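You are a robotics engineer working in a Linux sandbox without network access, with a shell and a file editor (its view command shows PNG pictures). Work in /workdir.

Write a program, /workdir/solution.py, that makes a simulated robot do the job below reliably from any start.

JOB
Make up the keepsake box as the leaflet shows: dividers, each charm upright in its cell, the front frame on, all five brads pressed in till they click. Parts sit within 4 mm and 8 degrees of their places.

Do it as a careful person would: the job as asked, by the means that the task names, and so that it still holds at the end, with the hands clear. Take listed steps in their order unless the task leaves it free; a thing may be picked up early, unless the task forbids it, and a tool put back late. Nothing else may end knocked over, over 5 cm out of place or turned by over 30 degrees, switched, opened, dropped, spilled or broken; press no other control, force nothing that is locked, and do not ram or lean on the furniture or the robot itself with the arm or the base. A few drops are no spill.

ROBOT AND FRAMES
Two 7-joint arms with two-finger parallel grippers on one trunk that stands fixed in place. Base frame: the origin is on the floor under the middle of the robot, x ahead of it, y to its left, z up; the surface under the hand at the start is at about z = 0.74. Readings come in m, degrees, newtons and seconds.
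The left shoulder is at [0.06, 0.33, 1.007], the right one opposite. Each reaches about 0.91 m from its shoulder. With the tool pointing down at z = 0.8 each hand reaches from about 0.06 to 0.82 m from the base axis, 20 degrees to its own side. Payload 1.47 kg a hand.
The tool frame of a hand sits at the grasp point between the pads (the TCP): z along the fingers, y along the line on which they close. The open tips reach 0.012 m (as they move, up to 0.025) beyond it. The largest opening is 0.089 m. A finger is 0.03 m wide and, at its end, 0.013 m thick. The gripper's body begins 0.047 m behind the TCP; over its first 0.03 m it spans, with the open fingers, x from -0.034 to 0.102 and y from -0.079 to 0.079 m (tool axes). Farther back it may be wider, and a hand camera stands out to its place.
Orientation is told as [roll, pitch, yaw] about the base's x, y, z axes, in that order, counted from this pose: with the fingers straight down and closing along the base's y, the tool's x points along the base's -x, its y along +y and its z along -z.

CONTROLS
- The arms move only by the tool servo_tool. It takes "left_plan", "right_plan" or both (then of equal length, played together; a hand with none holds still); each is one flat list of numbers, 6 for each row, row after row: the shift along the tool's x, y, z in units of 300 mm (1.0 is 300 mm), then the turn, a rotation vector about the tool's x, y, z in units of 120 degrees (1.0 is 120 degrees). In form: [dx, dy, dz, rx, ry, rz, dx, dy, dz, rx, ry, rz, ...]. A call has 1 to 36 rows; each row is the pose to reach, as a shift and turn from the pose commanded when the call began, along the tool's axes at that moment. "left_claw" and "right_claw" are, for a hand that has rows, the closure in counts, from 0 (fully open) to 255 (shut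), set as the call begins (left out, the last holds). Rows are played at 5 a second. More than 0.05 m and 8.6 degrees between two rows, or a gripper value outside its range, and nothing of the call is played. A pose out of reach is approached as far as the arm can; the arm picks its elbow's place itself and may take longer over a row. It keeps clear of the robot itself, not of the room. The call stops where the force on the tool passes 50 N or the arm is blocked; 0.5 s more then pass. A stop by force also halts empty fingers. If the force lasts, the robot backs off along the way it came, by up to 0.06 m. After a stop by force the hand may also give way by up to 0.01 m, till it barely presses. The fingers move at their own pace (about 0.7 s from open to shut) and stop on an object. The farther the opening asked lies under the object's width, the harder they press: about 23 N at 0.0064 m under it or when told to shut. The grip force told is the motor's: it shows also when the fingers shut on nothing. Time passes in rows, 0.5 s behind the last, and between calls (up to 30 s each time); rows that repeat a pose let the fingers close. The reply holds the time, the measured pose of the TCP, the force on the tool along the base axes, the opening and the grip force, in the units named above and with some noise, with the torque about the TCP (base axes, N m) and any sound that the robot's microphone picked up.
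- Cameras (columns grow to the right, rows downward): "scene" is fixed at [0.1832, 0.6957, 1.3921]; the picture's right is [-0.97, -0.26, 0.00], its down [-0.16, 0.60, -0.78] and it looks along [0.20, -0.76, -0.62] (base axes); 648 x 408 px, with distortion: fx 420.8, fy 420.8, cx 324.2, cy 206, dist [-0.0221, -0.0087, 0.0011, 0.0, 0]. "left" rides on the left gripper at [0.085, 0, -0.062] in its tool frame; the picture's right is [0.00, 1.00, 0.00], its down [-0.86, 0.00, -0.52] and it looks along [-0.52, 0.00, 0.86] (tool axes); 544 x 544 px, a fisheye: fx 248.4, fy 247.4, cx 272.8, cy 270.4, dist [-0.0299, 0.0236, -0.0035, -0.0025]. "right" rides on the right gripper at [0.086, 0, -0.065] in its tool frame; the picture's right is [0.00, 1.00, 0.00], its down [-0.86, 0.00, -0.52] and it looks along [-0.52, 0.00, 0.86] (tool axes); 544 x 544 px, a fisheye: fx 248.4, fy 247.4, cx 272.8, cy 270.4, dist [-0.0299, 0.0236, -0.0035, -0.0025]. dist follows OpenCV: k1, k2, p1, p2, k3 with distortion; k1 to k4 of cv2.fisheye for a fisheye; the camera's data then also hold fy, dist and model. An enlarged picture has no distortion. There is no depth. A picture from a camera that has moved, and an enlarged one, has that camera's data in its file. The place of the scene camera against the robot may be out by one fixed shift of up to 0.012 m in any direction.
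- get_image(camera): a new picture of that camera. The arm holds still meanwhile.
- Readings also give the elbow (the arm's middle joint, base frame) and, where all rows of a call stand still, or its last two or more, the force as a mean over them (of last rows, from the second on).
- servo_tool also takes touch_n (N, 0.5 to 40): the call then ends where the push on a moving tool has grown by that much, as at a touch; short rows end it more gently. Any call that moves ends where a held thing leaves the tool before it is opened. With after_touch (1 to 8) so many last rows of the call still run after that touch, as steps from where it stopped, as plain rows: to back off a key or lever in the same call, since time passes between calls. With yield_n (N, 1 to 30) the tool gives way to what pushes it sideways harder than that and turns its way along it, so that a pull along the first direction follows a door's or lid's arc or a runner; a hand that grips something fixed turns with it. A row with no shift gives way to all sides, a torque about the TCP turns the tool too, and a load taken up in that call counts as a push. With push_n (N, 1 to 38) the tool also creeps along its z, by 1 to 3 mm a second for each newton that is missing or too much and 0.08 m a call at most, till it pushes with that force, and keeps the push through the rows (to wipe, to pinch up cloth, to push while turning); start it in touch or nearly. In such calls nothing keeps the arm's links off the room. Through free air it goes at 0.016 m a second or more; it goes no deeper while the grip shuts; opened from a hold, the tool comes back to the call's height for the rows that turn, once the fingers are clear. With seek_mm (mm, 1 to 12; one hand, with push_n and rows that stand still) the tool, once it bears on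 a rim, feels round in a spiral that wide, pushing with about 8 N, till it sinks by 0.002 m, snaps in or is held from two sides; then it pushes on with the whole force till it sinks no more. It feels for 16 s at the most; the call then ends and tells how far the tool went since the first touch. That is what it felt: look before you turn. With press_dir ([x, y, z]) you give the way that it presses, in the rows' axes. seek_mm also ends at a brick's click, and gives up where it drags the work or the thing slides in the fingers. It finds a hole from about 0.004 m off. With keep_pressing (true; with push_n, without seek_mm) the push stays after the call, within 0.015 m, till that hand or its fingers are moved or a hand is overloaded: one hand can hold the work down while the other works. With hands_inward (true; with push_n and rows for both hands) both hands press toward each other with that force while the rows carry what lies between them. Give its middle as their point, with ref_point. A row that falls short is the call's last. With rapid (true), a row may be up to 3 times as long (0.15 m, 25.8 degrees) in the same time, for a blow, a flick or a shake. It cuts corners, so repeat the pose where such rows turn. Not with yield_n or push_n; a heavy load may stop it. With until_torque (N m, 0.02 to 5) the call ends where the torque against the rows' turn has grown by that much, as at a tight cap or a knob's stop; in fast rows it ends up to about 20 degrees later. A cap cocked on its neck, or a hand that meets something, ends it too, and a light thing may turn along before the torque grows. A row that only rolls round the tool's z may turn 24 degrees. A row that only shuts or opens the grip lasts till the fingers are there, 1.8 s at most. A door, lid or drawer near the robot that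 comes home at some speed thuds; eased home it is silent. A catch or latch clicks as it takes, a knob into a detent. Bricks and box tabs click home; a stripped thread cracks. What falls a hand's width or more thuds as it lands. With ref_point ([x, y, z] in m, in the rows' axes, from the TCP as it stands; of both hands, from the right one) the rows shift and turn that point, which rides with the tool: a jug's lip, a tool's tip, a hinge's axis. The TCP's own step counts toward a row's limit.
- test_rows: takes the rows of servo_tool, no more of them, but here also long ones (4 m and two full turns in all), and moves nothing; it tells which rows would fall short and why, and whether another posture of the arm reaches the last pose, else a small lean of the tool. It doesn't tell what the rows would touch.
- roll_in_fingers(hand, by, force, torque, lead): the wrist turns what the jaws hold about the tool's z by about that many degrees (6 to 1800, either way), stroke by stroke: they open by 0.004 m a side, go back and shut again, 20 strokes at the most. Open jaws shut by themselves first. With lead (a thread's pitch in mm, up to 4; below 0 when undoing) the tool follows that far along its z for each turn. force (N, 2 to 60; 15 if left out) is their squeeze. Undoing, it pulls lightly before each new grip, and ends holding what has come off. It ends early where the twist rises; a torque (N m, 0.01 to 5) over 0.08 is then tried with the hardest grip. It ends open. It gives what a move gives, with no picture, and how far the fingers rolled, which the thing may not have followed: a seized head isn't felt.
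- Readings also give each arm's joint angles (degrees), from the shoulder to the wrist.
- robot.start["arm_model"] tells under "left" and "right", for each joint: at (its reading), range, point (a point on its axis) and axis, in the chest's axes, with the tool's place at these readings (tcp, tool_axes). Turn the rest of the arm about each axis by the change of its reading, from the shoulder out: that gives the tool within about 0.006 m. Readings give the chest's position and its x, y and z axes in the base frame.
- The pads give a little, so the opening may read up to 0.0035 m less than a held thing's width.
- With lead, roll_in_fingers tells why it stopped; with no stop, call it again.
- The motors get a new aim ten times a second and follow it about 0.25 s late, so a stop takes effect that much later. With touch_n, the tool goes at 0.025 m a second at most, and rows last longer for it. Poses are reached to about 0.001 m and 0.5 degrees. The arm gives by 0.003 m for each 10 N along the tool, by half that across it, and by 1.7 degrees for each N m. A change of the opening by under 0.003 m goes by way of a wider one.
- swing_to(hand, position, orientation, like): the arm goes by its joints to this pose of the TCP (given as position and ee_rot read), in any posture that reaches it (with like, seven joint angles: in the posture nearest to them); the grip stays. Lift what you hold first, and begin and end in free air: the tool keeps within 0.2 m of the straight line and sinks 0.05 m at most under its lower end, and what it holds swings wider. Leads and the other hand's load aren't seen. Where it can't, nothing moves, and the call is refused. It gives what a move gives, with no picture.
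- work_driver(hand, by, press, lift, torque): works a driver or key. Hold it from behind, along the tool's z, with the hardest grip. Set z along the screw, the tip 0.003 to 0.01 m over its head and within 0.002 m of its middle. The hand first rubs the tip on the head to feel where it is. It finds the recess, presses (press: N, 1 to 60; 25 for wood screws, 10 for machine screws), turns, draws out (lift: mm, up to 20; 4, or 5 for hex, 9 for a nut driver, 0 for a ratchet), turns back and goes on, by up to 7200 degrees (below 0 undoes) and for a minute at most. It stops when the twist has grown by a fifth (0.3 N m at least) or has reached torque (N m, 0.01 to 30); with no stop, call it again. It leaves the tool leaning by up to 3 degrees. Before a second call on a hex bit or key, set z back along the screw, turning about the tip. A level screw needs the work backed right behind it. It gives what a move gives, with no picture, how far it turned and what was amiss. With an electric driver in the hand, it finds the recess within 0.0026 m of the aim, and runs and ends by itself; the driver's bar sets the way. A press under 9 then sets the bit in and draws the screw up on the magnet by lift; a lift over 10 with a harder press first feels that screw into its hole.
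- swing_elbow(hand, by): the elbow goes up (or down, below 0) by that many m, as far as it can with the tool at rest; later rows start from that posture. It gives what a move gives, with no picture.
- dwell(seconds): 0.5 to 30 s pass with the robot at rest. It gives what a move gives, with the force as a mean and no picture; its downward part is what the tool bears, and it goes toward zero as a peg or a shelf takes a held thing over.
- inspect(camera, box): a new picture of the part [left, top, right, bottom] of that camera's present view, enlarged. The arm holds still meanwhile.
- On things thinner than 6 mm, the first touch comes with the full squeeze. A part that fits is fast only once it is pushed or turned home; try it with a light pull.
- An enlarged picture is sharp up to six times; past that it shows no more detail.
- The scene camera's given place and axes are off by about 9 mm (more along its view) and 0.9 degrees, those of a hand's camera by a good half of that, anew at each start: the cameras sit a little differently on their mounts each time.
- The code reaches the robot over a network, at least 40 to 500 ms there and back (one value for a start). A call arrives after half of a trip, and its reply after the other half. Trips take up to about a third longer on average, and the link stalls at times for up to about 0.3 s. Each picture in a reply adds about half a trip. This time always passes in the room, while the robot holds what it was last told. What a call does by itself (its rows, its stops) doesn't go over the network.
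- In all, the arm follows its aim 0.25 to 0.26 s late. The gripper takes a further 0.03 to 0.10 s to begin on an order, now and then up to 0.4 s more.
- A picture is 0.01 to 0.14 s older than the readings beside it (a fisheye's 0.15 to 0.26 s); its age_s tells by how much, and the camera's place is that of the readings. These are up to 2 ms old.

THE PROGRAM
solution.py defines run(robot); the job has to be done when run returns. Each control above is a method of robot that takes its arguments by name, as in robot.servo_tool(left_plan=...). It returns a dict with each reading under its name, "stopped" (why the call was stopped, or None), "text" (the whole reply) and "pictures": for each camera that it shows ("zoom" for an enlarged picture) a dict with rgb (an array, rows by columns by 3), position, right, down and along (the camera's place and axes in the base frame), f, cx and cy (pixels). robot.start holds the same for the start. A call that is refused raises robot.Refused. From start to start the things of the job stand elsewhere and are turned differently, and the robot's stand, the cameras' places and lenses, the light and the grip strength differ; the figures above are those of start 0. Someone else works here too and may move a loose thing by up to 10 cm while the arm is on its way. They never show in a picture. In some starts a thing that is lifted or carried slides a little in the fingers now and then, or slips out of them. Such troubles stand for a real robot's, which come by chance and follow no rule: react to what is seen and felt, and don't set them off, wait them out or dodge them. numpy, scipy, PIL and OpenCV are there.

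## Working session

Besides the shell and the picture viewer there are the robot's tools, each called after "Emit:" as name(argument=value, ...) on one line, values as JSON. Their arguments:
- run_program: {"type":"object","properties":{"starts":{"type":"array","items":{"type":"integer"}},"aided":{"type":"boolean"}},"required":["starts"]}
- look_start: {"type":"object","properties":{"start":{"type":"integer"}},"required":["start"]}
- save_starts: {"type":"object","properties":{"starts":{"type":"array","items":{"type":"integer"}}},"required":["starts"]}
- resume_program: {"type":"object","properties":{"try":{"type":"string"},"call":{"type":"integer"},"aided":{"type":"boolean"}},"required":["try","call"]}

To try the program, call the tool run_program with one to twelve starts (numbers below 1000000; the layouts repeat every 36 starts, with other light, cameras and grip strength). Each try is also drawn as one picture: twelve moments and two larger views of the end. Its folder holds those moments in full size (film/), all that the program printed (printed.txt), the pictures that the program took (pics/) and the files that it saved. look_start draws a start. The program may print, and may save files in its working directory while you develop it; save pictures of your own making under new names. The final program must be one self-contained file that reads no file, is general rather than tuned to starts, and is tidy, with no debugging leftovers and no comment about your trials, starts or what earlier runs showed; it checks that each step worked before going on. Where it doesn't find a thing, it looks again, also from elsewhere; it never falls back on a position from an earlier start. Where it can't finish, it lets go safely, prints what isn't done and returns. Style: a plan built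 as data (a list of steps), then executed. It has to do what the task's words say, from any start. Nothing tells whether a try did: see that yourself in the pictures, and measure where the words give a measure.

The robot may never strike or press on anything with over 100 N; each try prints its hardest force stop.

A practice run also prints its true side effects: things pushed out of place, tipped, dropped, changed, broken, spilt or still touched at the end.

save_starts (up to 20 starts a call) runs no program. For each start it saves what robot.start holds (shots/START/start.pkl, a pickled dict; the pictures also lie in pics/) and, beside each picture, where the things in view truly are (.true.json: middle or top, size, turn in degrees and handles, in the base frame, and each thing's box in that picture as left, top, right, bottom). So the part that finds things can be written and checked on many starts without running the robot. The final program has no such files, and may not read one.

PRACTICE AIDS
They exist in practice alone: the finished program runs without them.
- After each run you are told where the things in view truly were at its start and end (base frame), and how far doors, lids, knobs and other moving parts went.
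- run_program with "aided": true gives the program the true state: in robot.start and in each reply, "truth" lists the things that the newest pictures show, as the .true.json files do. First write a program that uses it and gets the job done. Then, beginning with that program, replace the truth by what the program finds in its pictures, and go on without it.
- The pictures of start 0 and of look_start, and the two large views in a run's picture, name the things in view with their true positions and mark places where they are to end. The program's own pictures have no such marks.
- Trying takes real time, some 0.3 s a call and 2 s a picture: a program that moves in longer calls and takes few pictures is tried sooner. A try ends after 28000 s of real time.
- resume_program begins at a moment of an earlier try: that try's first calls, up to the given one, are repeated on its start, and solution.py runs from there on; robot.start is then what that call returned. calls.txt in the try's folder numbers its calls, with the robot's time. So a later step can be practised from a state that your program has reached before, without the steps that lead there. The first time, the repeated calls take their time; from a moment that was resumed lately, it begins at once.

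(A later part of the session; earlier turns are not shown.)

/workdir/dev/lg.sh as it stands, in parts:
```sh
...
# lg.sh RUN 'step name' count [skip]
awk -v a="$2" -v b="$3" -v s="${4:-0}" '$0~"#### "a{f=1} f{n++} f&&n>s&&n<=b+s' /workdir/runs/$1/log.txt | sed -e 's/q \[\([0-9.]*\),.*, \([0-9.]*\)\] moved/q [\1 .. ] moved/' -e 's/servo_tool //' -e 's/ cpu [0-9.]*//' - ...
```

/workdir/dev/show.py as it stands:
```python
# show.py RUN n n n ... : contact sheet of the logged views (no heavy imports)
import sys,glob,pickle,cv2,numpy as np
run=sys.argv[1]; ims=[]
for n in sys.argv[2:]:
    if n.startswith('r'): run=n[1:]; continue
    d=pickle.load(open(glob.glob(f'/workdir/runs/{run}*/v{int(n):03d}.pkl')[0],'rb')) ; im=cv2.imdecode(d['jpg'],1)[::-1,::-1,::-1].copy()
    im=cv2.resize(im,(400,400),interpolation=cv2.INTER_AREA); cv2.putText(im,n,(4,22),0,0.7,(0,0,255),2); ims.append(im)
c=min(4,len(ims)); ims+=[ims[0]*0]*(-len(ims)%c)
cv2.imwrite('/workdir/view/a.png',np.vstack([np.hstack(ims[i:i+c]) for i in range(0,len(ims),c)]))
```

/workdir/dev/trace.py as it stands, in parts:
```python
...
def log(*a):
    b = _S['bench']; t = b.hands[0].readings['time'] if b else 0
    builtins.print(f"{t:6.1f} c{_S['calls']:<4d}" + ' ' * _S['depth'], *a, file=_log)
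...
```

View /workdir/view/a.png

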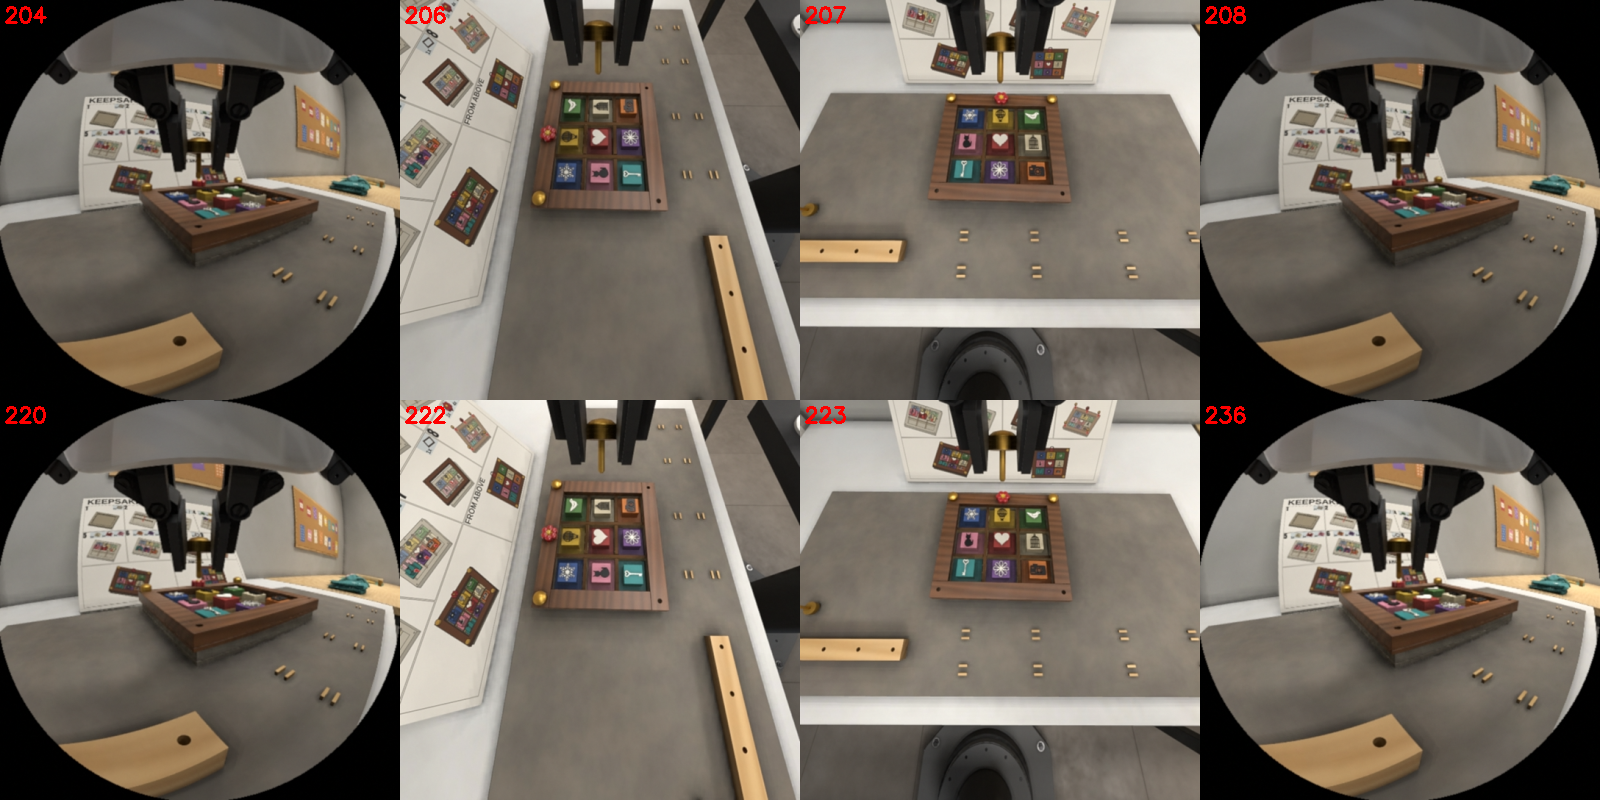

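```bash
cd /workdir; cat > dev/lg2.sh <<'EOF'
#!/bin/bash
# lg2.sh RUN from_call to_call
awk -v a="$2" -v b="$3" '{c=substr($2,2)+0} c>=a&&c<=b' /workdir/runs/$1/log.txt | sed -e 's/q \[\([0-9.]*\),.*, \([0-9.]*\)\] moved/q [\1 .. ] moved/' -e 's/servo_tool //' -e 's/ cpu [0-9.]*//' -e 's/ (right hand)//; s/ (left hand)//' -e "s/'touch_n': /t/; s/'push_n': /p/; s/'seek_mm': /s/" -e 's/^ *\([0-9]*\)\.[0-9] \(c[0-9]*\) */\2 /' | grep -v -E '=fit_holes|=box_in_place v[0-9]* True|let_go|free_hands|=release_pose|set_down|put_aside' | cut -c1-140
EOF
chmod +x dev/lg2.sh; dev/lg2.sh 018_start27 479 680
```

```text
c479 !!DROP brass brad (-82.3 163.7 79.8 h63.1 l5.3)
c481 !!PRINT far left brad: the brass brad slipped out of the fingers
c482 install #### far left brad
c484 sweep left (-62.1 156.8 0.0 h0.2 l0.0) keen False v154
c485 cand brass brad 0.46 (-63.8 153.5 9.0 h0.2 l0.0)
c486 =fit brass brad v[155] q 0.83 (-59.7 151.0 9.0 h60.1 l90.0)
c486 =sweep ['brass brad']
c492 =fit brass brad v[156, 157] q 0.84 (-59.1 150.9 10.8 h59.7 l90.0)
c492 =next_move left cost 8.2 w 18 slant 0->0 final False goal (7.7 181.1 9.0 h-179.8 l90.0) tip [-0.  -3.  -0.5]
c492 pick brass brad (-59.1 150.9 10.8 h59.7 l90.0)
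c496 hoverfit v158 q 0.83 (-58.6 150.8 10.8 h59.8 l90.1)
c497 > l {t4.0} tool (-59.8 150.2 32.7 h149.7 l0.3) w 26.9 F [-0.5, -0.2, -0.7]  []
c499 =pick True w 17.5
c502 hold v159 q [0.52 .. ] moved [0.2 0.  1.1] [ 0.  -1.  -0.1]
c503 > l {t4.0} tool (7.2 180.0 32.6 h-89.9 l0.9) w 17.5 F [-0.5, -0.6, 3.2]  []
c511 =fit brass brad v[160, 161] q 0.84 (7.3 181.2 10.1 h-178.8 l90.0)
c511 =next_move left cost 6.7 w 18 slant 60->30 final True goal (82.0 94.0 34.0 h0.0 l0.0) tip [ 0.      7.1603 -3.0981]
c511 pick brass brad (7.3 181.2 10.1 h-178.8 l90.0)
c515 hoverfit v162 q 0.86 (6.9 181.4 10.1 h-178.8 l90.0)
c516 > l {t4.0} tool (5.1 200.8 30.1 h91.3 l59.9) w 26.8 F [0.2, 0.0, 0.0]  []
c518 =pick True w 17.7
c522 hold v164 q [0.79 .. ] moved [-0.  0. -0.] [-0.   0.3  0. ]
c522 =box_in_place v163 False
c522 find_box 
c528 =fit front frame v[165, 166] q 0.57 (-0.7 -0.3 17.0 h0.0 l0.0)
c528 move_box (-0.7 -0.3 0.0 h0.0 l0.0)
c532 hold v168 q [0.81] moved [ 0.  0. -0.] [-0.   0.2  0. ]
c532 move_box (0.7 0.6 -0.0 h0.2 l0.0)
c533 > l {t4.0} tool (83.3 113.6 83.1 h-89.9 l30.3) w 17.7 F [-0.5, 0.5, 0.2]  []
c534 > l {t4.0} tool (82.3 114.8 57.2 h-89.9 l30.4) w 17.7 F [-0.2, 0.7, -0.1]  []
c535 > l {t14} tool (82.7 115.0 56.8 h-90.0 l30.5) w 17.7 F [-3.6, 0.1, 7.5]  []
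c538 =box_in_place v169 False
c538 find_box 
c544 =fit front frame v[170, 171] q 0.54 (-0.3 0.1 17.3 h-0.2 l0.0)
c547 =fit front frame v[170, 171, 172] q 0.56 (-0.4 -0.1 16.7 h-0.2 l0.5)
c547 !!PRINT far left brad: the front frame is not where it was taken to be
c547 install #### far left brad
c548 =box_in_place v173 False
c548 find_box 
c554 =fit front frame v[174, 175] q 0.55 (0.2 0.2 15.1 h-0.2 l0.0)
c557 =fit front frame v[174, 175, 176] q 0.57 (-0.3 -0.5 16.6 h-0.2 l0.0)
c557 move_box (-0.3 -0.5 -0.4 h-0.2 l0.0)
c563 =fit brass brad v[177, 178] q 0.81 (82.5 94.7 34.9 h-2.4 l0.0)
c563 press_home 
c567 > l {t4.0} tool (82.6 93.4 75.6 h90.2 l0.1) w 0.2 F [-0.1, -0.5, 0.1]  []
c568 > l {t8} tool (84.1 93.5 69.2 h90.2 l0.2) w 0.2 F [-0.2, 0.3, 1.3] row 15: TOUCH ['heard: snap']
c570 install #### far right brad
c570 =next_move left cost 2.8 w 18 slant 15->15 final True goal (82.0 -94.0 34.0 h-75.0 l0.0) tip [7.1046 7.1046 5.6393]
c570 pick brass brad (-159.3 284.8 21.5 h-3.2 l0.0)
c574 hoverfit v179 q 0.92 (-159.3 284.9 21.5 h-3.3 l0.0)
c575 > l {t4.0} tool (-156.6 286.5 51.9 h-138.3 l15.2) w 26.9 F [-0.5, -0.6, -0.2]  []
c577 =pick True w 17.7
c578 !!DROP brass brad (-130.4 263.4 77.6 h-8.6 l0.9)
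c580 !!PRINT far right brad: the brass brad slipped out of the fingers
c581 install #### far right brad
c583 sweep left (-73.7 217.1 0.0 h0.2 l0.0) keen False v180
c584 cand brass brad 0.34 (-52.1 235.5 9.0 h0.2 l0.0)
c585 =fit brass brad v[181] q 0.84 (-57.2 235.6 9.0 h-112.2 l90.0)
c585 =sweep ['brass brad']
c591 =fit brass brad v[182, 183] q 0.76 (-57.1 236.2 10.5 h-111.7 l90.0)
c591 =next_move left cost 8.4 w 18 slant 0->0 final False goal (8.2 181.4 9.0 h-179.8 l90.0) tip [-0.  -3.   4.5]
c591 pick brass brad (-57.1 236.2 10.5 h-111.7 l90.0)
c595 hoverfit v184 q 0.90 (-56.8 235.6 10.5 h-111.7 l90.0)
c596 > l {t4.0} tool (-60.9 236.3 32.6 h158.4 l0.1) w 26.6 F [0.2, 0.5, 0.6]  []
c598 =pick True w 18.0
c601 hold v185 q [0.88] moved [-0.   0.1  0. ] [-0.   0.2  0.1]
c602 > l {t4.0} tool (7.9 185.4 32.3 h90.4 l0.3) w 18.0 F [0.5, -0.9, 0.2] row 16: TOUCH []
c603 > l {t4.0} tool (8.0 185.3 32.2 h90.4 l0.3) w 18.0 F [-0.4, 0.0, 1.5]  []
c611 =fit brass brad v[186, 187] q 0.87 (7.6 182.1 10.1 h179.5 l90.0)
c611 =next_move left cost 8.4 w 18 slant 0->0 final False goal (8.2 181.4 9.0 h-179.8 l90.0) tip [-0.  -3.   4.5]
c611 pick brass brad (7.6 182.1 10.1 h179.5 l90.0)
c615 hoverfit v188 q 0.91 (7.5 181.7 10.0 h179.6 l90.1)
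c616 > l {t4.0} tool (7.5 186.0 32.4 h89.5 l0.1) w 26.8 F [0.7, 0.0, 0.0]  []
c618 =pick True w 17.7
c621 hold v189 q [0.9] moved [-0.1  0.  -0. ] [-0.   0.3 -0.1]
c622 > l {t4.0} tool (7.5 184.4 32.1 h90.0 l0.5) w 17.7 F [-0.5, -0.4, 1.1]  []
c630 =fit brass brad v[190, 191] q 0.87 (6.8 181.2 9.0 h-179.9 l90.0)
c630 =next_move left cost 8.4 w 18 slant 0->0 final False goal (8.2 181.4 9.0 h-179.8 l90.0) tip [-0.  -3.   4.5]
c630 pick brass brad (6.8 181.2 9.0 h-179.9 l90.0)
c634 hoverfit v192 q 0.91 (6.8 181.0 9.0 h-179.7 l90.1)
c635 > l {t4.0} tool (6.2 186.8 31.4 h90.3 l0.1) w 26.6 F [1.0, -0.1, -0.1]  []
c637 =pick True w 17.5
c640 hold v193 q [0.91] moved [-0.3  0.1 -0.1] [-0.   0.2  0. ]
c641 > l {t4.0} tool (8.7 187.0 31.2 h89.8 l0.0) w 17.5 F [-1.3, 0.5, -0.5]  []
c649 =fit brass brad v[194, 195] q 0.87 (8.1 181.2 9.0 h179.2 l90.0)
c649 =next_move left cost 8.4 w 18 slant 0->0 final False goal (8.2 181.4 9.0 h-179.8 l90.0) tip [-0.  -3.   4.5]
c649 pick brass brad (8.1 181.2 9.0 h179.2 l90.0)
c653 hoverfit v196 q 0.92 (8.1 181.4 9.1 h179.4 l90.1)
c654 > l {t4.0} tool (8.8 185.0 31.4 h89.1 l0.3) w 26.9 F [0.2, 0.0, -0.3]  []
c656 =pick True w 17.6
c659 hold v197 q [0.91] moved [-0.3  0.  -0.2] [ 0.   0.1 -0.1]
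c660 > l {t4.0} tool (8.7 185.0 31.5 h89.6 l0.3) w 17.6 F [0.6, 0.0, 0.8]  []
c668 =fit brass brad v[198, 199] q 0.85 (9.2 181.3 9.0 h179.6 l90.0)
c668 !!PRINT far right brad: the brass brad has not come to its place
c668 install #### far right brad
c668 =next_move left cost 8.4 w 18 slant 0->0 final False goal (8.2 181.4 9.0 h-179.8 l90.0) tip [-0.  -3.   4.5]
c668 pick brass brad (9.2 181.3 9.0 h179.6 l90.0)
c672 hoverfit v200 q 0.91 (9.3 181.2 9.0 h179.7 l90.1)
c673 > l {t4.0} tool (10.4 185.0 32.1 h89.5 l0.2) w 26.5 F [0.5, -0.1, 0.0]  []
c675 =pick True w 18.0
c678 hold v201 q [0.91] moved [-0.3  0.  -0.1] [ 0.   0.1 -0.1]
c679 > l {t4.0} tool (7.7 184.3 32.7 h90.0 l0.2) w 18.0 F [0.7, -0.6, -0.2]  []
```

```bash
cd /workdir; dev/lg2.sh 018_start16 304 380 | cut -c1-130; echo; dev/lg2.sh 018_start35 481 570 | cut -c1-130
```

```text
c304 !!DROP heart charm (8.6 -6.2 58.3 h-8.0 l0.4)
c306 !!PRINT heart charm: the heart charm slipped out of the fingers
c307 install #### heart charm
c309 sweep right (1.3 -0.5 0.0 h0.5 l0.0) keen False v105
c310 =sweep []
c312 sweep right (1.3 -0.5 0.0 h0.5 l0.0) keen True v106
c313 cand heart charm 0.89 (-2.0 4.5 18.4 h0.5 l0.0)
c314 =fit heart charm v[107] q 0.80 (12.4 -0.0 25.7 h171.2 l108.0)
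c314 =sweep ['heart charm']
c320 =fit heart charm v[108, 109] q 0.79 (12.4 -0.1 26.0 h171.1 l109.5)
c320 =next_move None
c326 =fit heart charm v[110, 111] q 0.83 (12.4 -0.1 26.0 h171.3 l109.5)
c326 drag 
c330 > r {t4.0} tool (6.1 -0.5 78.5 h-149.4 l0.0) w 0.0 F [-0.7, 0.6, -0.8]  []
c331 > r {t1.5} tool (5.5 0.8 69.3 h-149.4 l0.0) w 0.0 F [0.5, 0.0, 0.4] row 12: TOUCH []
c332 > r {p2.5} tool (23.0 -29.5 68.4 h-149.4 l0.0) w 0.0 F [-0.1, 0.4, 0.3]  []
c335 sweep right (1.3 1.6 0.0 h0.5 l0.0) keen False v112
c336 =sweep []
c338 sweep right (1.3 1.6 0.0 h0.5 l0.0) keen True v113
c339 cand heart charm 0.90 (1.3 1.6 18.4 h0.5 l0.0)
c340 =fit heart charm v[114] q 0.83 (12.2 -0.2 26.0 h-8.0 l108.3)
c340 =sweep ['heart charm']
c346 =fit heart charm v[115, 116] q 0.81 (13.1 -1.5 26.0 h-7.4 l108.3)
c346 =next_move None
c352 =fit heart charm v[117, 118] q 0.79 (13.0 -1.5 26.0 h-7.3 l108.3)
c352 drag 
c356 > r {t4.0} tool (6.0 1.7 76.3 h120.4 l0.4) w 0.0 F [-0.4, -0.1, 0.2]  []
c357 > r {t1.5} tool (6.2 0.1 69.3 h120.5 l0.4) w 0.0 F [0.2, 1.0, -0.2] row 11: TOUCH []
c358 > r {p2.5} tool (-8.0 1.7 70.2 h120.9 l0.1) w 0.0 F [-0.5, 1.1, 2.9]  []
c361 sweep right (1.8 -0.2 0.0 h0.5 l0.0) keen False v119
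c362 =sweep []
c364 sweep right (1.8 -0.2 0.0 h0.5 l0.0) keen True v120
c365 cand heart charm 0.88 (1.8 -1.9 18.4 h0.5 l0.0)
c366 =fit heart charm v[121] q 0.83 (13.1 -2.8 25.7 h-3.5 l108.0)
c366 =sweep ['heart charm']
c372 =fit heart charm v[122, 123] q 0.80 (13.8 -1.8 26.0 h-3.6 l109.6)
c372 =next_move None
c378 =fit heart charm v[124, 125] q 0.79 (14.1 -1.7 26.0 h-3.6 l109.6)
c378 drag 

c481 !!DROP flower brad (73.3 21.0 87.9 h150.0 l7.5)
c483 !!PRINT flower brad: the flower brad slipped out of the fingers
c484 install #### flower brad
c486 sweep left (71.6 -13.2 0.0 h-0.0 l0.0) keen False v154
c487 cand flower brad 0.50 (128.3 -69.9 11.8 h-0.0 l0.0)
c488 =fit flower brad v[155] q 0.81 (137.2 -66.1 4.2 h-23.7 l67.5)
c488 =sweep ['flower brad']
c494 =fit flower brad v[156, 157] q 0.87 (136.2 -67.8 1.6 h-32.3 l63.8)
c494 =next_move None
c500 =fit flower brad v[158, 159] q 0.86 (136.3 -67.9 1.6 h-33.1 l63.8)
c500 drag 
c504 > l {t4.0} tool (122.6 -71.7 45.5 h179.8 l28.0) w 0.2 F [0.0, -0.7, 0.4]  []
c505 > l {t1.5} tool (122.9 -70.9 39.2 h179.9 l28.0) w 0.2 F [-0.2, 0.5, 0.3] row 9: TOUCH []
c506 > l {p2.5} tool (77.1 -150.8 28.6 h179.9 l28.1) w 0.2 F [0.7, 2.2, 2.8]  []
c509 sweep left (138.3 -65.0 0.0 h-0.0 l0.0) keen False v160
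c510 cand flower brad 0.50 (128.3 -75.0 11.8 h-0.0 l0.0)
c511 =fit flower brad v[161] q 0.67 (135.7 -72.0 2.8 h-22.2 l81.6)
c511 =sweep ['flower brad']
c517 =fit flower brad v[162, 163] q 0.72 (136.1 -71.1 2.8 h-23.3 l81.6)
c517 =next_move None
c523 =fit flower brad v[164, 165] q 0.74 (136.0 -71.0 2.8 h-23.3 l81.6)
c523 drag 
c527 > l {t4.0} tool (128.7 -77.2 46.5 h-90.2 l13.8) w 0.2 F [0.4, 0.9, -0.2]  []
c528 > l {t1.5} tool (129.4 -77.2 40.2 h-90.2 l13.8) w 0.2 F [-0.4, 0.1, -0.9] row 9: TOUCH []
c529 > l {p2.5} tool (116.8 -70.3 36.3 h-90.2 l13.8) w 0.2 F [-0.4, -0.7, -0.3]  []
c532 sweep left (137.8 -67.5 0.0 h-0.0 l0.0) keen False v166
c533 cand flower brad 0.50 (127.7 -79.1 11.8 h-0.0 l0.0)
c534 =fit flower brad v[167] q 0.73 (137.3 -71.5 3.5 h-14.3 l92.3)
c534 =sweep ['flower brad']
c540 =fit flower brad v[168, 169] q 0.70 (136.7 -71.0 3.5 h-15.3 l92.3)
c540 =next_move None
c546 =fit flower brad v[170, 171] q 0.72 (136.6 -71.0 3.5 h-16.8 l92.3)
c546 drag 
c550 > l {t4.0} tool (123.3 -76.7 45.2 h90.0 l14.0) w 0.2 F [0.3, -0.1, -0.2]  []
c551 > l {t1.5} tool (122.5 -76.1 37.6 h90.0 l14.0) w 0.2 F [0.3, 0.7, 0.5] row 11: TOUCH []
c552 > l {p2.5} tool (110.7 -68.8 34.9 h89.9 l14.0) w 0.2 F [-0.3, 1.1, 0.9]  []
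c555 sweep left (138.2 -67.4 0.0 h-0.0 l0.0) keen False v172
c556 cand flower brad 0.61 (139.9 -72.4 11.8 h-0.0 l0.0)
c557 =fit flower brad v[173] q 0.91 (136.5 -70.6 4.0 h-10.4 l86.5)
c557 =sweep ['flower brad']
c563 =fit flower brad v[174, 175] q 0.75 (136.3 -70.5 3.4 h-10.7 l86.5)
c563 =next_move None
c569 =fit flower brad v[176, 177] q 0.73 (135.9 -70.4 3.3 h-10.6 l86.5)
c569 drag 
```

```bash
cd /workdir; python3 dev/show.py 018_start16 108 109 124 125 r018_start35 156 157 172 175
```

```text
(no output)
```

View /workdir/view/a.png

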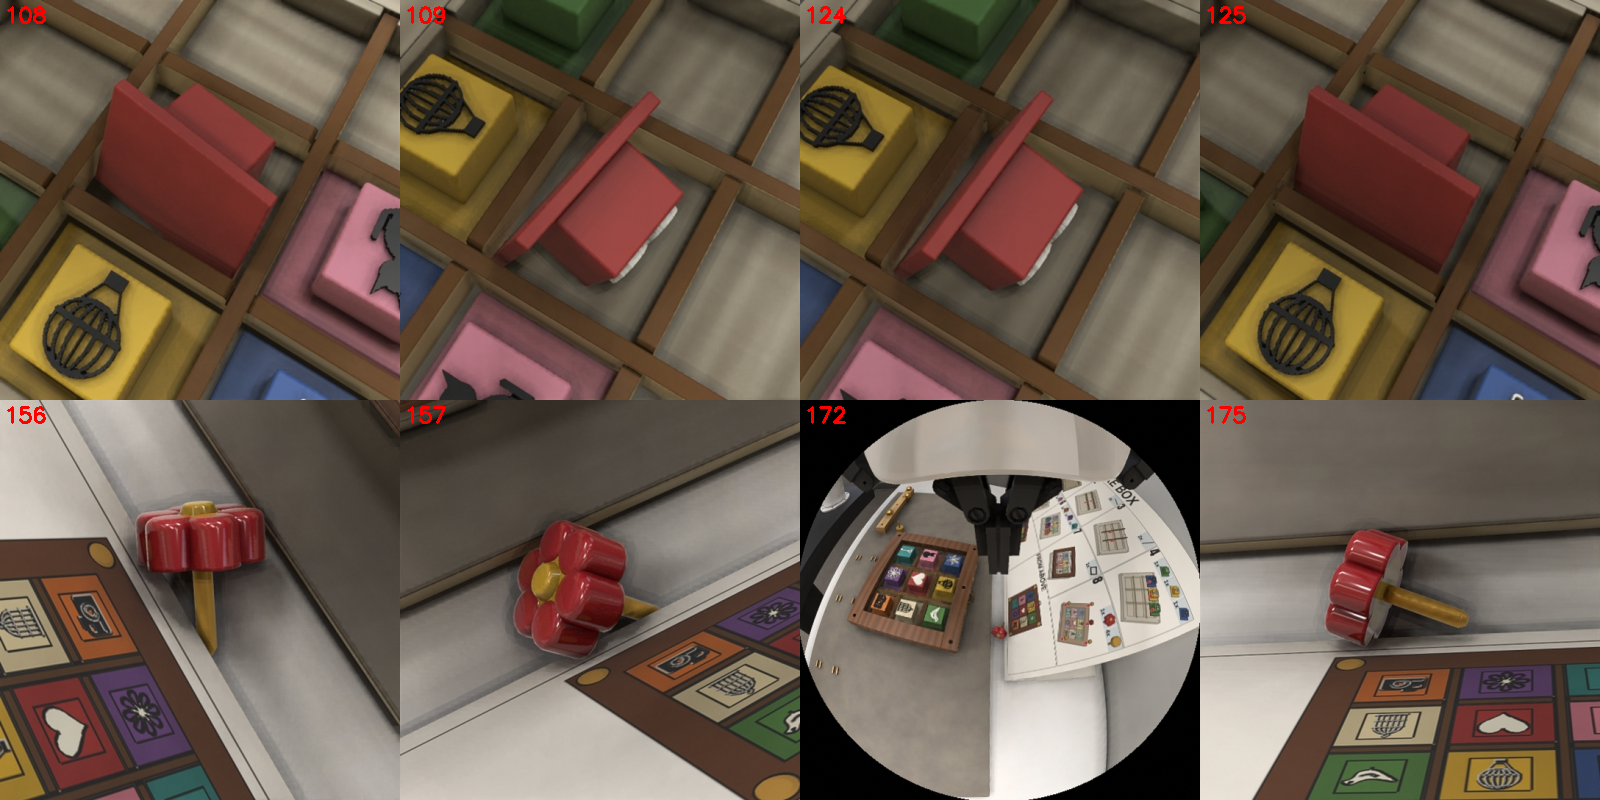

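```bash
cd /workdir; dev/lg2.sh 018_start0 719 900 | grep -v -E 'sweep|cand' | cut -c1-130; echo; dev/lg2.sh 018_start14 385 400 | cut -c1-130; grep -E 'birdcage' runs/018_start14/log.txt | head -5 | cut -c1-150
```

```text
c719 !!DROP brass brad (-46.2 64.6 63.7 h-114.6 l90.1)
c721 !!PRINT near left brad: the brass brad slipped out of the fingers
c722 install #### near left brad
c729 =fit brass brad v[220] q 0.68 (-25.2 63.4 16.0 h19.6 l180.0)
c735 =fit brass brad v[221, 222] q 0.53 (-23.0 68.6 23.4 h-1.1 l15.0)
c738 =fit brass brad v[221, 222, 223] q 0.59 (-23.0 68.6 23.6 h-0.2 l15.0)
c738 =next_move None
c744 =fit brass brad v[224, 225] q 0.59 (-22.9 68.3 23.8 h-0.4 l15.0)
c744 drag 
c748 > r {t4.0} tool (-23.5 66.6 66.1 h-120.2 l0.1) w 0.0 F [0.5, -0.9, -0.9]  []
c749 > r {t1.5} tool (-22.9 67.3 59.9 h-120.2 l0.1) w 0.0 F [0.2, 0.3, 0.8] row 8: TOUCH []
c750 > r {p2.5} tool (-23.6 33.9 61.3 h-120.2 l0.4) w 0.0 F [0.4, 1.1, 4.0]  []
c758 =fit brass brad v[228] q 0.75 (-24.9 52.4 22.9 h-3.0 l20.6)
c764 =fit brass brad v[229, 230] q 0.59 (-23.3 52.0 23.9 h-0.6 l0.0)
c764 =next_move right cost 2.6 w 18 slant 10->10 final True goal (-82.0 94.0 34.0 h30.0 l0.0) tip [-10.1085   0.       4.7593]
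c764 pick brass brad (-23.3 52.0 23.9 h-0.6 l0.0)
c768 hoverfit v231 q 0.54 (-22.7 51.9 23.8 h-0.5 l0.0)
c774 =fit brass brad v[232, 233] q 0.54 (-23.5 50.9 23.9 h-0.9 l15.0)
c777 =fit brass brad v[232, 233, 234] q 0.51 (-23.5 50.9 23.7 h-0.7 l15.0)
c777 =pick False w 26.6
c784 =fit brass brad v[237] q 0.61 (-29.1 51.3 17.1 h94.2 l176.6)
c790 =fit brass brad v[238, 239] q 0.54 (-23.5 51.6 23.9 h0.8 l0.0)
c793 =fit brass brad v[238, 239, 240] q 0.53 (-23.5 51.0 23.6 h-2.7 l15.0)
c821 =fit brass brad v[250] q 0.43 (-28.6 54.3 28.7 h0.6 l15.0)
c822 =fit brass brad v[251] q 0.51 (25.8 2.6 24.0 h0.0 l5.0)
c828 =fit brass brad v[252, 253] q 0.43 (36.6 16.5 19.0 h-163.2 l180.0)
c831 =fit brass brad v[252, 253, 254] q 0.44 (36.9 14.5 19.0 h-169.4 l90.0)
c835 =fit brass brad v[256] q 0.56 (35.0 -13.9 20.9 h-1.6 l90.0)
c841 =fit brass brad v[257, 258] q 0.61 (58.1 -14.1 22.5 h-4.2 l90.0)
c841 =next_move None
c847 =fit brass brad v[259, 260] q 0.60 (55.1 -12.4 21.1 h0.2 l90.0)
c847 =next_move None
c853 =fit brass brad v[261, 262] q 0.57 (55.4 -13.4 21.1 h-3.4 l90.0)
c853 drag 
c857 > r {t4.0} tool (47.7 -16.6 61.3 h89.7 l0.3) w 0.0 F [0.6, 0.3, -0.9]  []
c858 > r {t1.5} tool (47.5 -16.5 55.3 h89.7 l0.3) w 0.0 F [0.3, -0.5, 1.3] row 10: TOUCH []
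c859 > r {p2.5} tool (-59.2 -16.3 55.2 h89.7 l0.2) w 0.0 F [1.4, 0.0, 2.4]  []
c860 > r {p2.5} tool (-167.5 -16.5 35.9 h89.7 l0.3) w 0.0 F [-0.5, -0.5, -0.1]  []
c861 > r {p2.5} tool (-205.6 -16.2 42.0 h89.8 l0.3) w 0.0 F [-0.5, 0.4, -0.7]  []
c862 !!PRINT near left brad: the brass brad has not come to its place
c862 install #### near left brad
c869 =fit brass brad v[265] q 0.61 (-31.5 51.0 26.1 h74.7 l89.5)
c875 =fit brass brad v[266, 267] q 0.57 (-26.4 50.4 23.5 h-1.4 l15.0)
c875 =next_move right cost 4.1 w 18 slant 33->30 final True goal (-82.0 94.0 34.0 h-150.0 l0.0) tip [9.4103 0.     8.201 ]
c875 pick brass brad (-26.4 50.4 23.5 h-1.4 l15.0)
c879 hoverfit v268 q 0.39 (-26.4 50.7 23.4 h-1.4 l15.0)
c885 =fit brass brad v[269, 270] q 0.48 (-25.4 50.5 24.2 h0.8 l15.0)
c888 =fit brass brad v[269, 270, 271] q 0.53 (-26.0 50.4 25.2 h-1.4 l15.0)
c888 =pick False w 26.7
c895 =fit brass brad v[274] q 0.60 (-26.5 51.5 28.8 h13.8 l163.0)

c385 =pick True w 28.1
c389 hold v128 q [0.92] moved [-0.3  0.   0. ] [-0.1  0.1  0.2]
c389 move_box (-0.4 0.3 0.1 h-0.1 l0.0)
c390 > r {t4.0} tool (0.5 -0.4 74.5 h-89.5 l0.1) w 28.1 F [0.2, 0.7, 0.3]  []
c391 > r {t4.0} tool (1.2 1.1 60.4 h-90.0 l0.3) w 28.1 F [-0.9, -1.4, 0.2] row 11: TOUCH []
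c392 > r {t4.0} tool (1.3 1.2 60.3 h-90.0 l0.1) w 28.1 F [0.7, -0.4, -0.2] row 4: TOUCH []
c393 > r {p3} tool (0.4 0.5 48.0 h-89.8 l0.3) w 28.1 F [-0.7, 0.1, 3.6]  []
c394 > r {t4.0} tool (0.6 0.6 48.0 h-89.8 l0.3) w 28.1 F [-0.5, 0.4, 3.3]  []
c397 move_box (0.3 0.1 0.1 h-0.0 l0.0)
c398 homefit heart charm v130 q 0.90 (0.2 1.2 6.6 h0.1 l0.0)
c398 install #### birdcage charm
c398 =next_move right cost 9.0 w 28 slant 50->50 final True goal (-0.0 -57.0 5.0 h0.0 l0.0) tip [-0.     -0.2333 20.2228]
c398 pick birdcage charm (257.2 -232.5 -9.0 h-63.6 l0.0)
c398 !!PRINT birdcage charm: there is no clear way for the arm
c398 install #### birdcage charm
c398 =next_move right cost 9.0 w 28 slant 50->50 final True goal (-0.0 -57.0 5.0 h0.0 l0.0) tip [-0.     -0.2333 20.2228]
c398 pick birdcage charm (257.2 -232.5 -9.0 h-63.6 l0.0)
c398 !!PRINT birdcage charm: there is no clear way for the arm
c398 install #### birdcage charm
c398 =next_move right cost 9.0 w 28 slant 50->50 final True goal (-0.0 -57.0 5.0 h0.0 l0.0) tip [-0.     -0.2333 20.2228]
c398 pick birdcage charm (257.2 -232.5 -9.0 h-63.6 l0.0)
c398 !!PRINT birdcage charm: there is no clear way for the arm
c398 install #### birdcage charm
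c398 =next_move right cost 9.0 w 28 slant 50->50 final True goal (-0.0 -57.0 5.0 h0.0 l0.0) tip [-0.     -0.2333 20.2228]
c398 pick birdcage charm (257.2 -232.5 -9.0 h-63.6 l0.0)
c398 !!PRINT birdcage charm: there is no clear way for the arm
c398 install #### birdcage charm
c398 =next_move right cost 9.0 w 28 slant 50->50 final True goal (-0.0 -57.0 5.0 h0.0 l0.0) tip [-0.     -0.2333 20.2228]
c398 pick birdcage charm (257.2 -232.5 -9.0 h-63.6 l0.0)
c398 !!PRINT birdcage charm: there is no clear way for the arm
c398 !!PRINT Not done: birdcage charm, key charm, flower charm, camera charm, check the dividers and charms, front frame, flower b
c398 !!END pictures 130 done 11/24
 106.0 c73     cand birdcage charm 0.34 (-119.9 151.7 7.5 h-0.0 l0.0)
 106.0 c74     =fit birdcage charm v[33] q 0.39 (-143.8 161.8 20.9 h-0.0 l93.0) cpu 5.0
 106.0 c74     cand birdcage charm 0.28 (-119.9 171.7 7.5 h-0.0 l0.0)
 146.2 c87     cand birdcage charm 0.67 (-128.6 -526.6 7.5 h-0.0 l0.0)
 146.2 c88     =fit birdcage charm v[43] q 0.37 (-129.6 -533.7 15.7 h91.0 l123.0) cpu 3.4
```

```bash
cd /workdir; dev/lg2.sh 018_start4 560 745 | grep -v -E 'sweep|cand' | cut -c1-130
```

```text
c565 > r {t4.0} tool (-81.5 92.9 75.6 h179.6 l0.1) w 0.0 F [0.2, -0.4, 0.0]  []
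c566 > r {t8} tool (-81.4 94.4 69.1 h179.6 l0.1) w 0.0 F [-0.5, 0.5, 0.6] row 12: TOUCH ['heard: snap']
c568 install #### near right brad
c568 =next_move left cost 7.9 w 18 slant 57->45 final True goal (-82.0 -94.0 34.0 h90.0 l0.0) tip [-3.0052  5.2052 -3.6317]
c568 pick brass brad (-146.5 359.4 7.3 h-161.9 l98.1)
c574 hoverfit v179 q 0.68 (-145.0 361.4 7.2 h-161.6 l98.1)
c575 > l {t4.0} tool (-144.3 379.7 27.7 h124.6 l56.4) w 26.7 F [-1.2, 0.1, -0.6]  []
c580 !!PRINT near right brad: the fingers did not close on the brass brad
c580 install #### near right brad
c584 =fit brass brad v[181] q 0.86 (-145.4 358.9 8.6 h-151.2 l100.0)
c590 =fit brass brad v[182, 183] q 0.86 (-145.1 359.4 7.8 h-151.5 l100.0)
c590 =next_move left cost 7.7 w 18 slant 57->45 final True goal (-82.0 -94.0 34.0 h105.0 l0.0) tip [-0.6405  2.3905 -0.0962]
c590 pick brass brad (-145.1 359.4 7.8 h-151.5 l100.0)
c594 hoverfit v184 q 0.75 (-144.2 361.3 7.7 h-151.2 l100.0)
c595 > l {t4.0} tool (-150.0 381.5 23.4 h123.7 l56.7) w 26.7 F [-0.2, 0.0, -0.2]  []
c604 =fit brass brad v[185, 186] q 0.69 (-144.6 356.9 6.4 h-177.9 l90.0)
c604 !!PRINT near right brad: the fingers did not close on the brass brad
c604 install #### near right brad
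c604 =next_move left cost 6.1 w 18 slant 30->60 final True goal (-82.0 -94.0 34.0 h135.0 l0.0) tip [-0.     -6.299  12.4103]
c604 pick brass brad (-144.6 356.9 6.4 h-177.9 l90.0)
c608 hoverfit v187 q 0.37 (-144.2 357.2 6.3 h-177.7 l90.0)
c614 =fit brass brad v[188, 189] q 0.69 (-144.7 357.5 1.8 h-177.4 l90.0)
c614 =pick False w 26.9
c614 =next_move left cost 6.4 w 18 slant 45->45 final True goal (-82.0 -94.0 34.0 h120.0 l0.0) tip [ 0.      2.4749 -0.0962]
c614 pick brass brad (-144.7 357.5 1.8 h-177.4 l90.0)
c618 hoverfit v190 q 0.69 (-144.1 357.1 1.8 h-177.0 l90.0)
c619 > l {t4.0} tool (-145.4 377.0 22.0 h92.9 l44.9) w 26.9 F [0.6, 0.4, -0.6]  []
c621 =pick True w 17.4
c625 hold v192 q [0.75 .. ] moved [ 0.  0. -0.] [-0. -0.  0.]
c625 =box_in_place v191 False
c625 find_box 
c631 =fit front frame v[193, 194] q 0.59 (0.6 0.9 16.4 h0.3 l0.0)
c631 move_box (0.6 0.9 -0.6 h0.3 l0.0)
c635 hold v196 q [0.71 .. ] moved [-0.1  0.  -0.1] [-0.   0.1  0. ]
c635 =box_in_place v195 False
c635 find_box 
c641 =fit front frame v[197, 198] q 0.58 (-0.3 -0.1 16.7 h-0.0 l0.0)
c641 move_box (-0.3 -0.1 -0.3 h-0.0 l0.0)
c645 hold v200 q [0.7 .. ] moved [ 0. -0. -0.] [-0.  0.  0.]
c645 move_box (1.0 -0.7 -0.0 h-0.2 l0.0)
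c646 > l {t4.0} tool (-99.4 -105.7 79.9 h29.8 l45.1) w 17.4 F [-0.4, 0.6, -0.8]  []
c647 > l {t4.0} tool (-99.3 -104.6 72.0 h29.8 l45.1) w 17.4 F [-0.4, 0.5, 0.0] row 8: TOUCH []
c648 > l {t4.0} tool (-99.3 -104.7 72.0 h29.8 l45.1) w 17.4 F [-0.4, 0.4, 0.5] row 3: TOUCH []
c649 > l {p3} tool (-99.2 -103.9 71.9 h30.0 l44.8) w 17.4 F [-0.1, 1.2, 3.2]  []
c650 > l {t4.0} tool (-99.2 -103.9 71.9 h30.0 l44.7) w 17.4 F [0.0, 0.8, 0.9] row 3: TOUCH []
c651 > l {t4.0} tool (-99.3 -104.0 71.9 h30.0 l44.7) w 17.4 F [-0.8, 0.7, 1.0] row 2: TOUCH []
c652 > l {p8, s2.5} tool (-104.2 -99.9 63.9 h29.9 l44.8) w 0.1 F [0.2, -0.1, 1.4] row 5: the held thing left the tool ['the left t
c652 !!PRINT near right brad: the brass brad slipped out of the fingers
c654 install #### near right brad
c661 =fit brass brad v[203] q 0.58 (-33.2 -30.3 30.1 h0.3 l165.0)
c667 =fit brass brad v[204, 205] q 0.63 (-31.0 -30.2 23.5 h0.9 l15.0)
c667 =next_move left cost 3.9 w 18 slant 30->30 final True goal (-82.0 -94.0 34.0 h-45.0 l0.0) tip [-2.4356 -9.0896  8.201 ]
c667 pick brass brad (-31.0 -30.2 23.5 h0.9 l15.0)
c671 hoverfit v206 q 0.54 (-31.2 -30.6 23.6 h1.0 l15.0)
c677 =fit brass brad v[207, 208] q 0.63 (-31.2 -30.3 23.5 h2.3 l15.0)
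c680 > l {t4.0} tool (-40.4 -25.9 60.7 h-109.0 l29.5) w 26.8 F [0.0, 0.6, -0.3] row 14: TOUCH []
c681 > l {t4.0} tool (-38.4 -27.3 54.1 h-109.0 l29.5) w 26.8 F [0.4, -0.8, 1.7]  []
c683 =pick True w 18.4
c687 hold v210 q [0.48 .. ] moved [-0. -0. -0.] [-0.  0.  0.]
c687 move_box (-4.2 -2.4 -0.0 h0.6 l0.0)
c688 > l {t4.0} tool (-78.1 -91.4 90.3 h-151.9 l30.6) w 18.4 F [0.0, -0.5, -0.3]  []
c689 > l {t4.0} tool (-77.8 -92.8 75.0 h-151.5 l30.3) w 18.4 F [-0.4, 0.2, -0.2] row 12: TOUCH []
c690 > l {t4.0} tool (-77.6 -93.2 74.0 h-151.5 l30.3) w 18.4 F [0.0, 0.4, 0.7] row 3: TOUCH []
c691 > l {p3} tool (-77.8 -93.0 69.0 h-151.6 l30.4) w 18.0 F [-0.7, -0.2, 3.1]  []
c692 > l {t4.0} tool (-77.8 -93.0 69.1 h-151.7 l30.4) w 18.0 F [1.1, -0.1, 0.6] row 4: TOUCH []
c693 > l {t4.0} tool (-77.8 -92.9 69.1 h-151.6 l30.3) w 18.0 F [-0.4, -0.4, 1.0] row 3: TOUCH []
c694 > l {p8, s2.5} tool (-76.2 -91.5 67.1 h-151.8 l30.8) w 17.7 F [-3.2, 2.2, 9.7]  ['the left tool went since the first touch: [
c695 > l {t4.0} tool (-76.1 -91.6 67.2 h-151.9 l30.6) w 17.7 F [-1.1, 0.3, 1.2] row 3: TOUCH []
c696 > l {t4.0} tool (-76.0 -91.8 67.2 h-152.0 l30.6) w 17.7 F [-0.3, 1.3, 3.7]  []
c696 !!DROP brass brad (-79.7 -93.6 36.5 h-45.5 l0.2)
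c698 !!PRINT near right brad: the brass brad slipped out of the fingers
c699 install #### near right brad
c706 =fit brass brad v[213] q 0.91 (-84.3 -93.7 38.1 h116.5 l85.5)
c712 =fit brass brad v[214, 215] q 0.87 (-83.5 -95.0 41.9 h116.0 l85.5)
c712 =next_move left cost 6.1 w 18 slant 41->45 final True goal (-82.0 -94.0 34.0 h120.0 l0.0) tip [ 0.      2.4749 -0.0962]
c712 pick brass brad (-83.5 -95.0 41.9 h116.0 l85.5)
c716 hoverfit v216 q 0.90 (-83.0 -95.2 41.9 h116.1 l85.5)
c717 > l {t4.0} tool (-68.0 -87.6 64.4 h26.2 l40.5) w 26.9 F [-0.8, 1.1, 0.6]  []
c719 =pick True w 17.5
c723 hold v218 q [0.87] moved [-0. -0. -0.] [-0.1 -0.1  0.1]
c723 =box_in_place v217 False
c723 find_box 
c729 =fit front frame v[219, 220] q 0.55 (1.3 -1.4 15.1 h-0.9 l0.0)
c732 =fit front frame v[219, 220, 221] q 0.54 (1.3 -1.8 15.3 h-0.9 l0.0)
c732 !!PRINT near right brad: the front frame is not where it was taken to be
c735 hold v222 q [0.91] moved [-0. -0. -0.] [-0.1 -0.2  0.1]
c736 > l {t4.0} tool (-2.7 160.2 30.5 h-135.9 l45.4) w 17.5 F [0.5, 0.4, -0.6] row 16: TOUCH []
c737 > l {t4.0} tool (-2.7 160.2 30.6 h-135.9 l45.3) w 17.5 F [0.0, 0.7, -0.3]  []
c745 =fit brass brad v[223, 224] q 0.78 (9.8 173.2 9.0 h-47.2 l90.0)
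c745 !!PRINT Not done: near right brad, check the whole box, clear the hands
c745 !!END pictures 224 done 21/24
```

```bash
cd /workdir; python3 dev/show.py 018_start0 221 222 229 233 r018_start4 179 187 190 192 204 205 210 219
```

```text
(no output)
```

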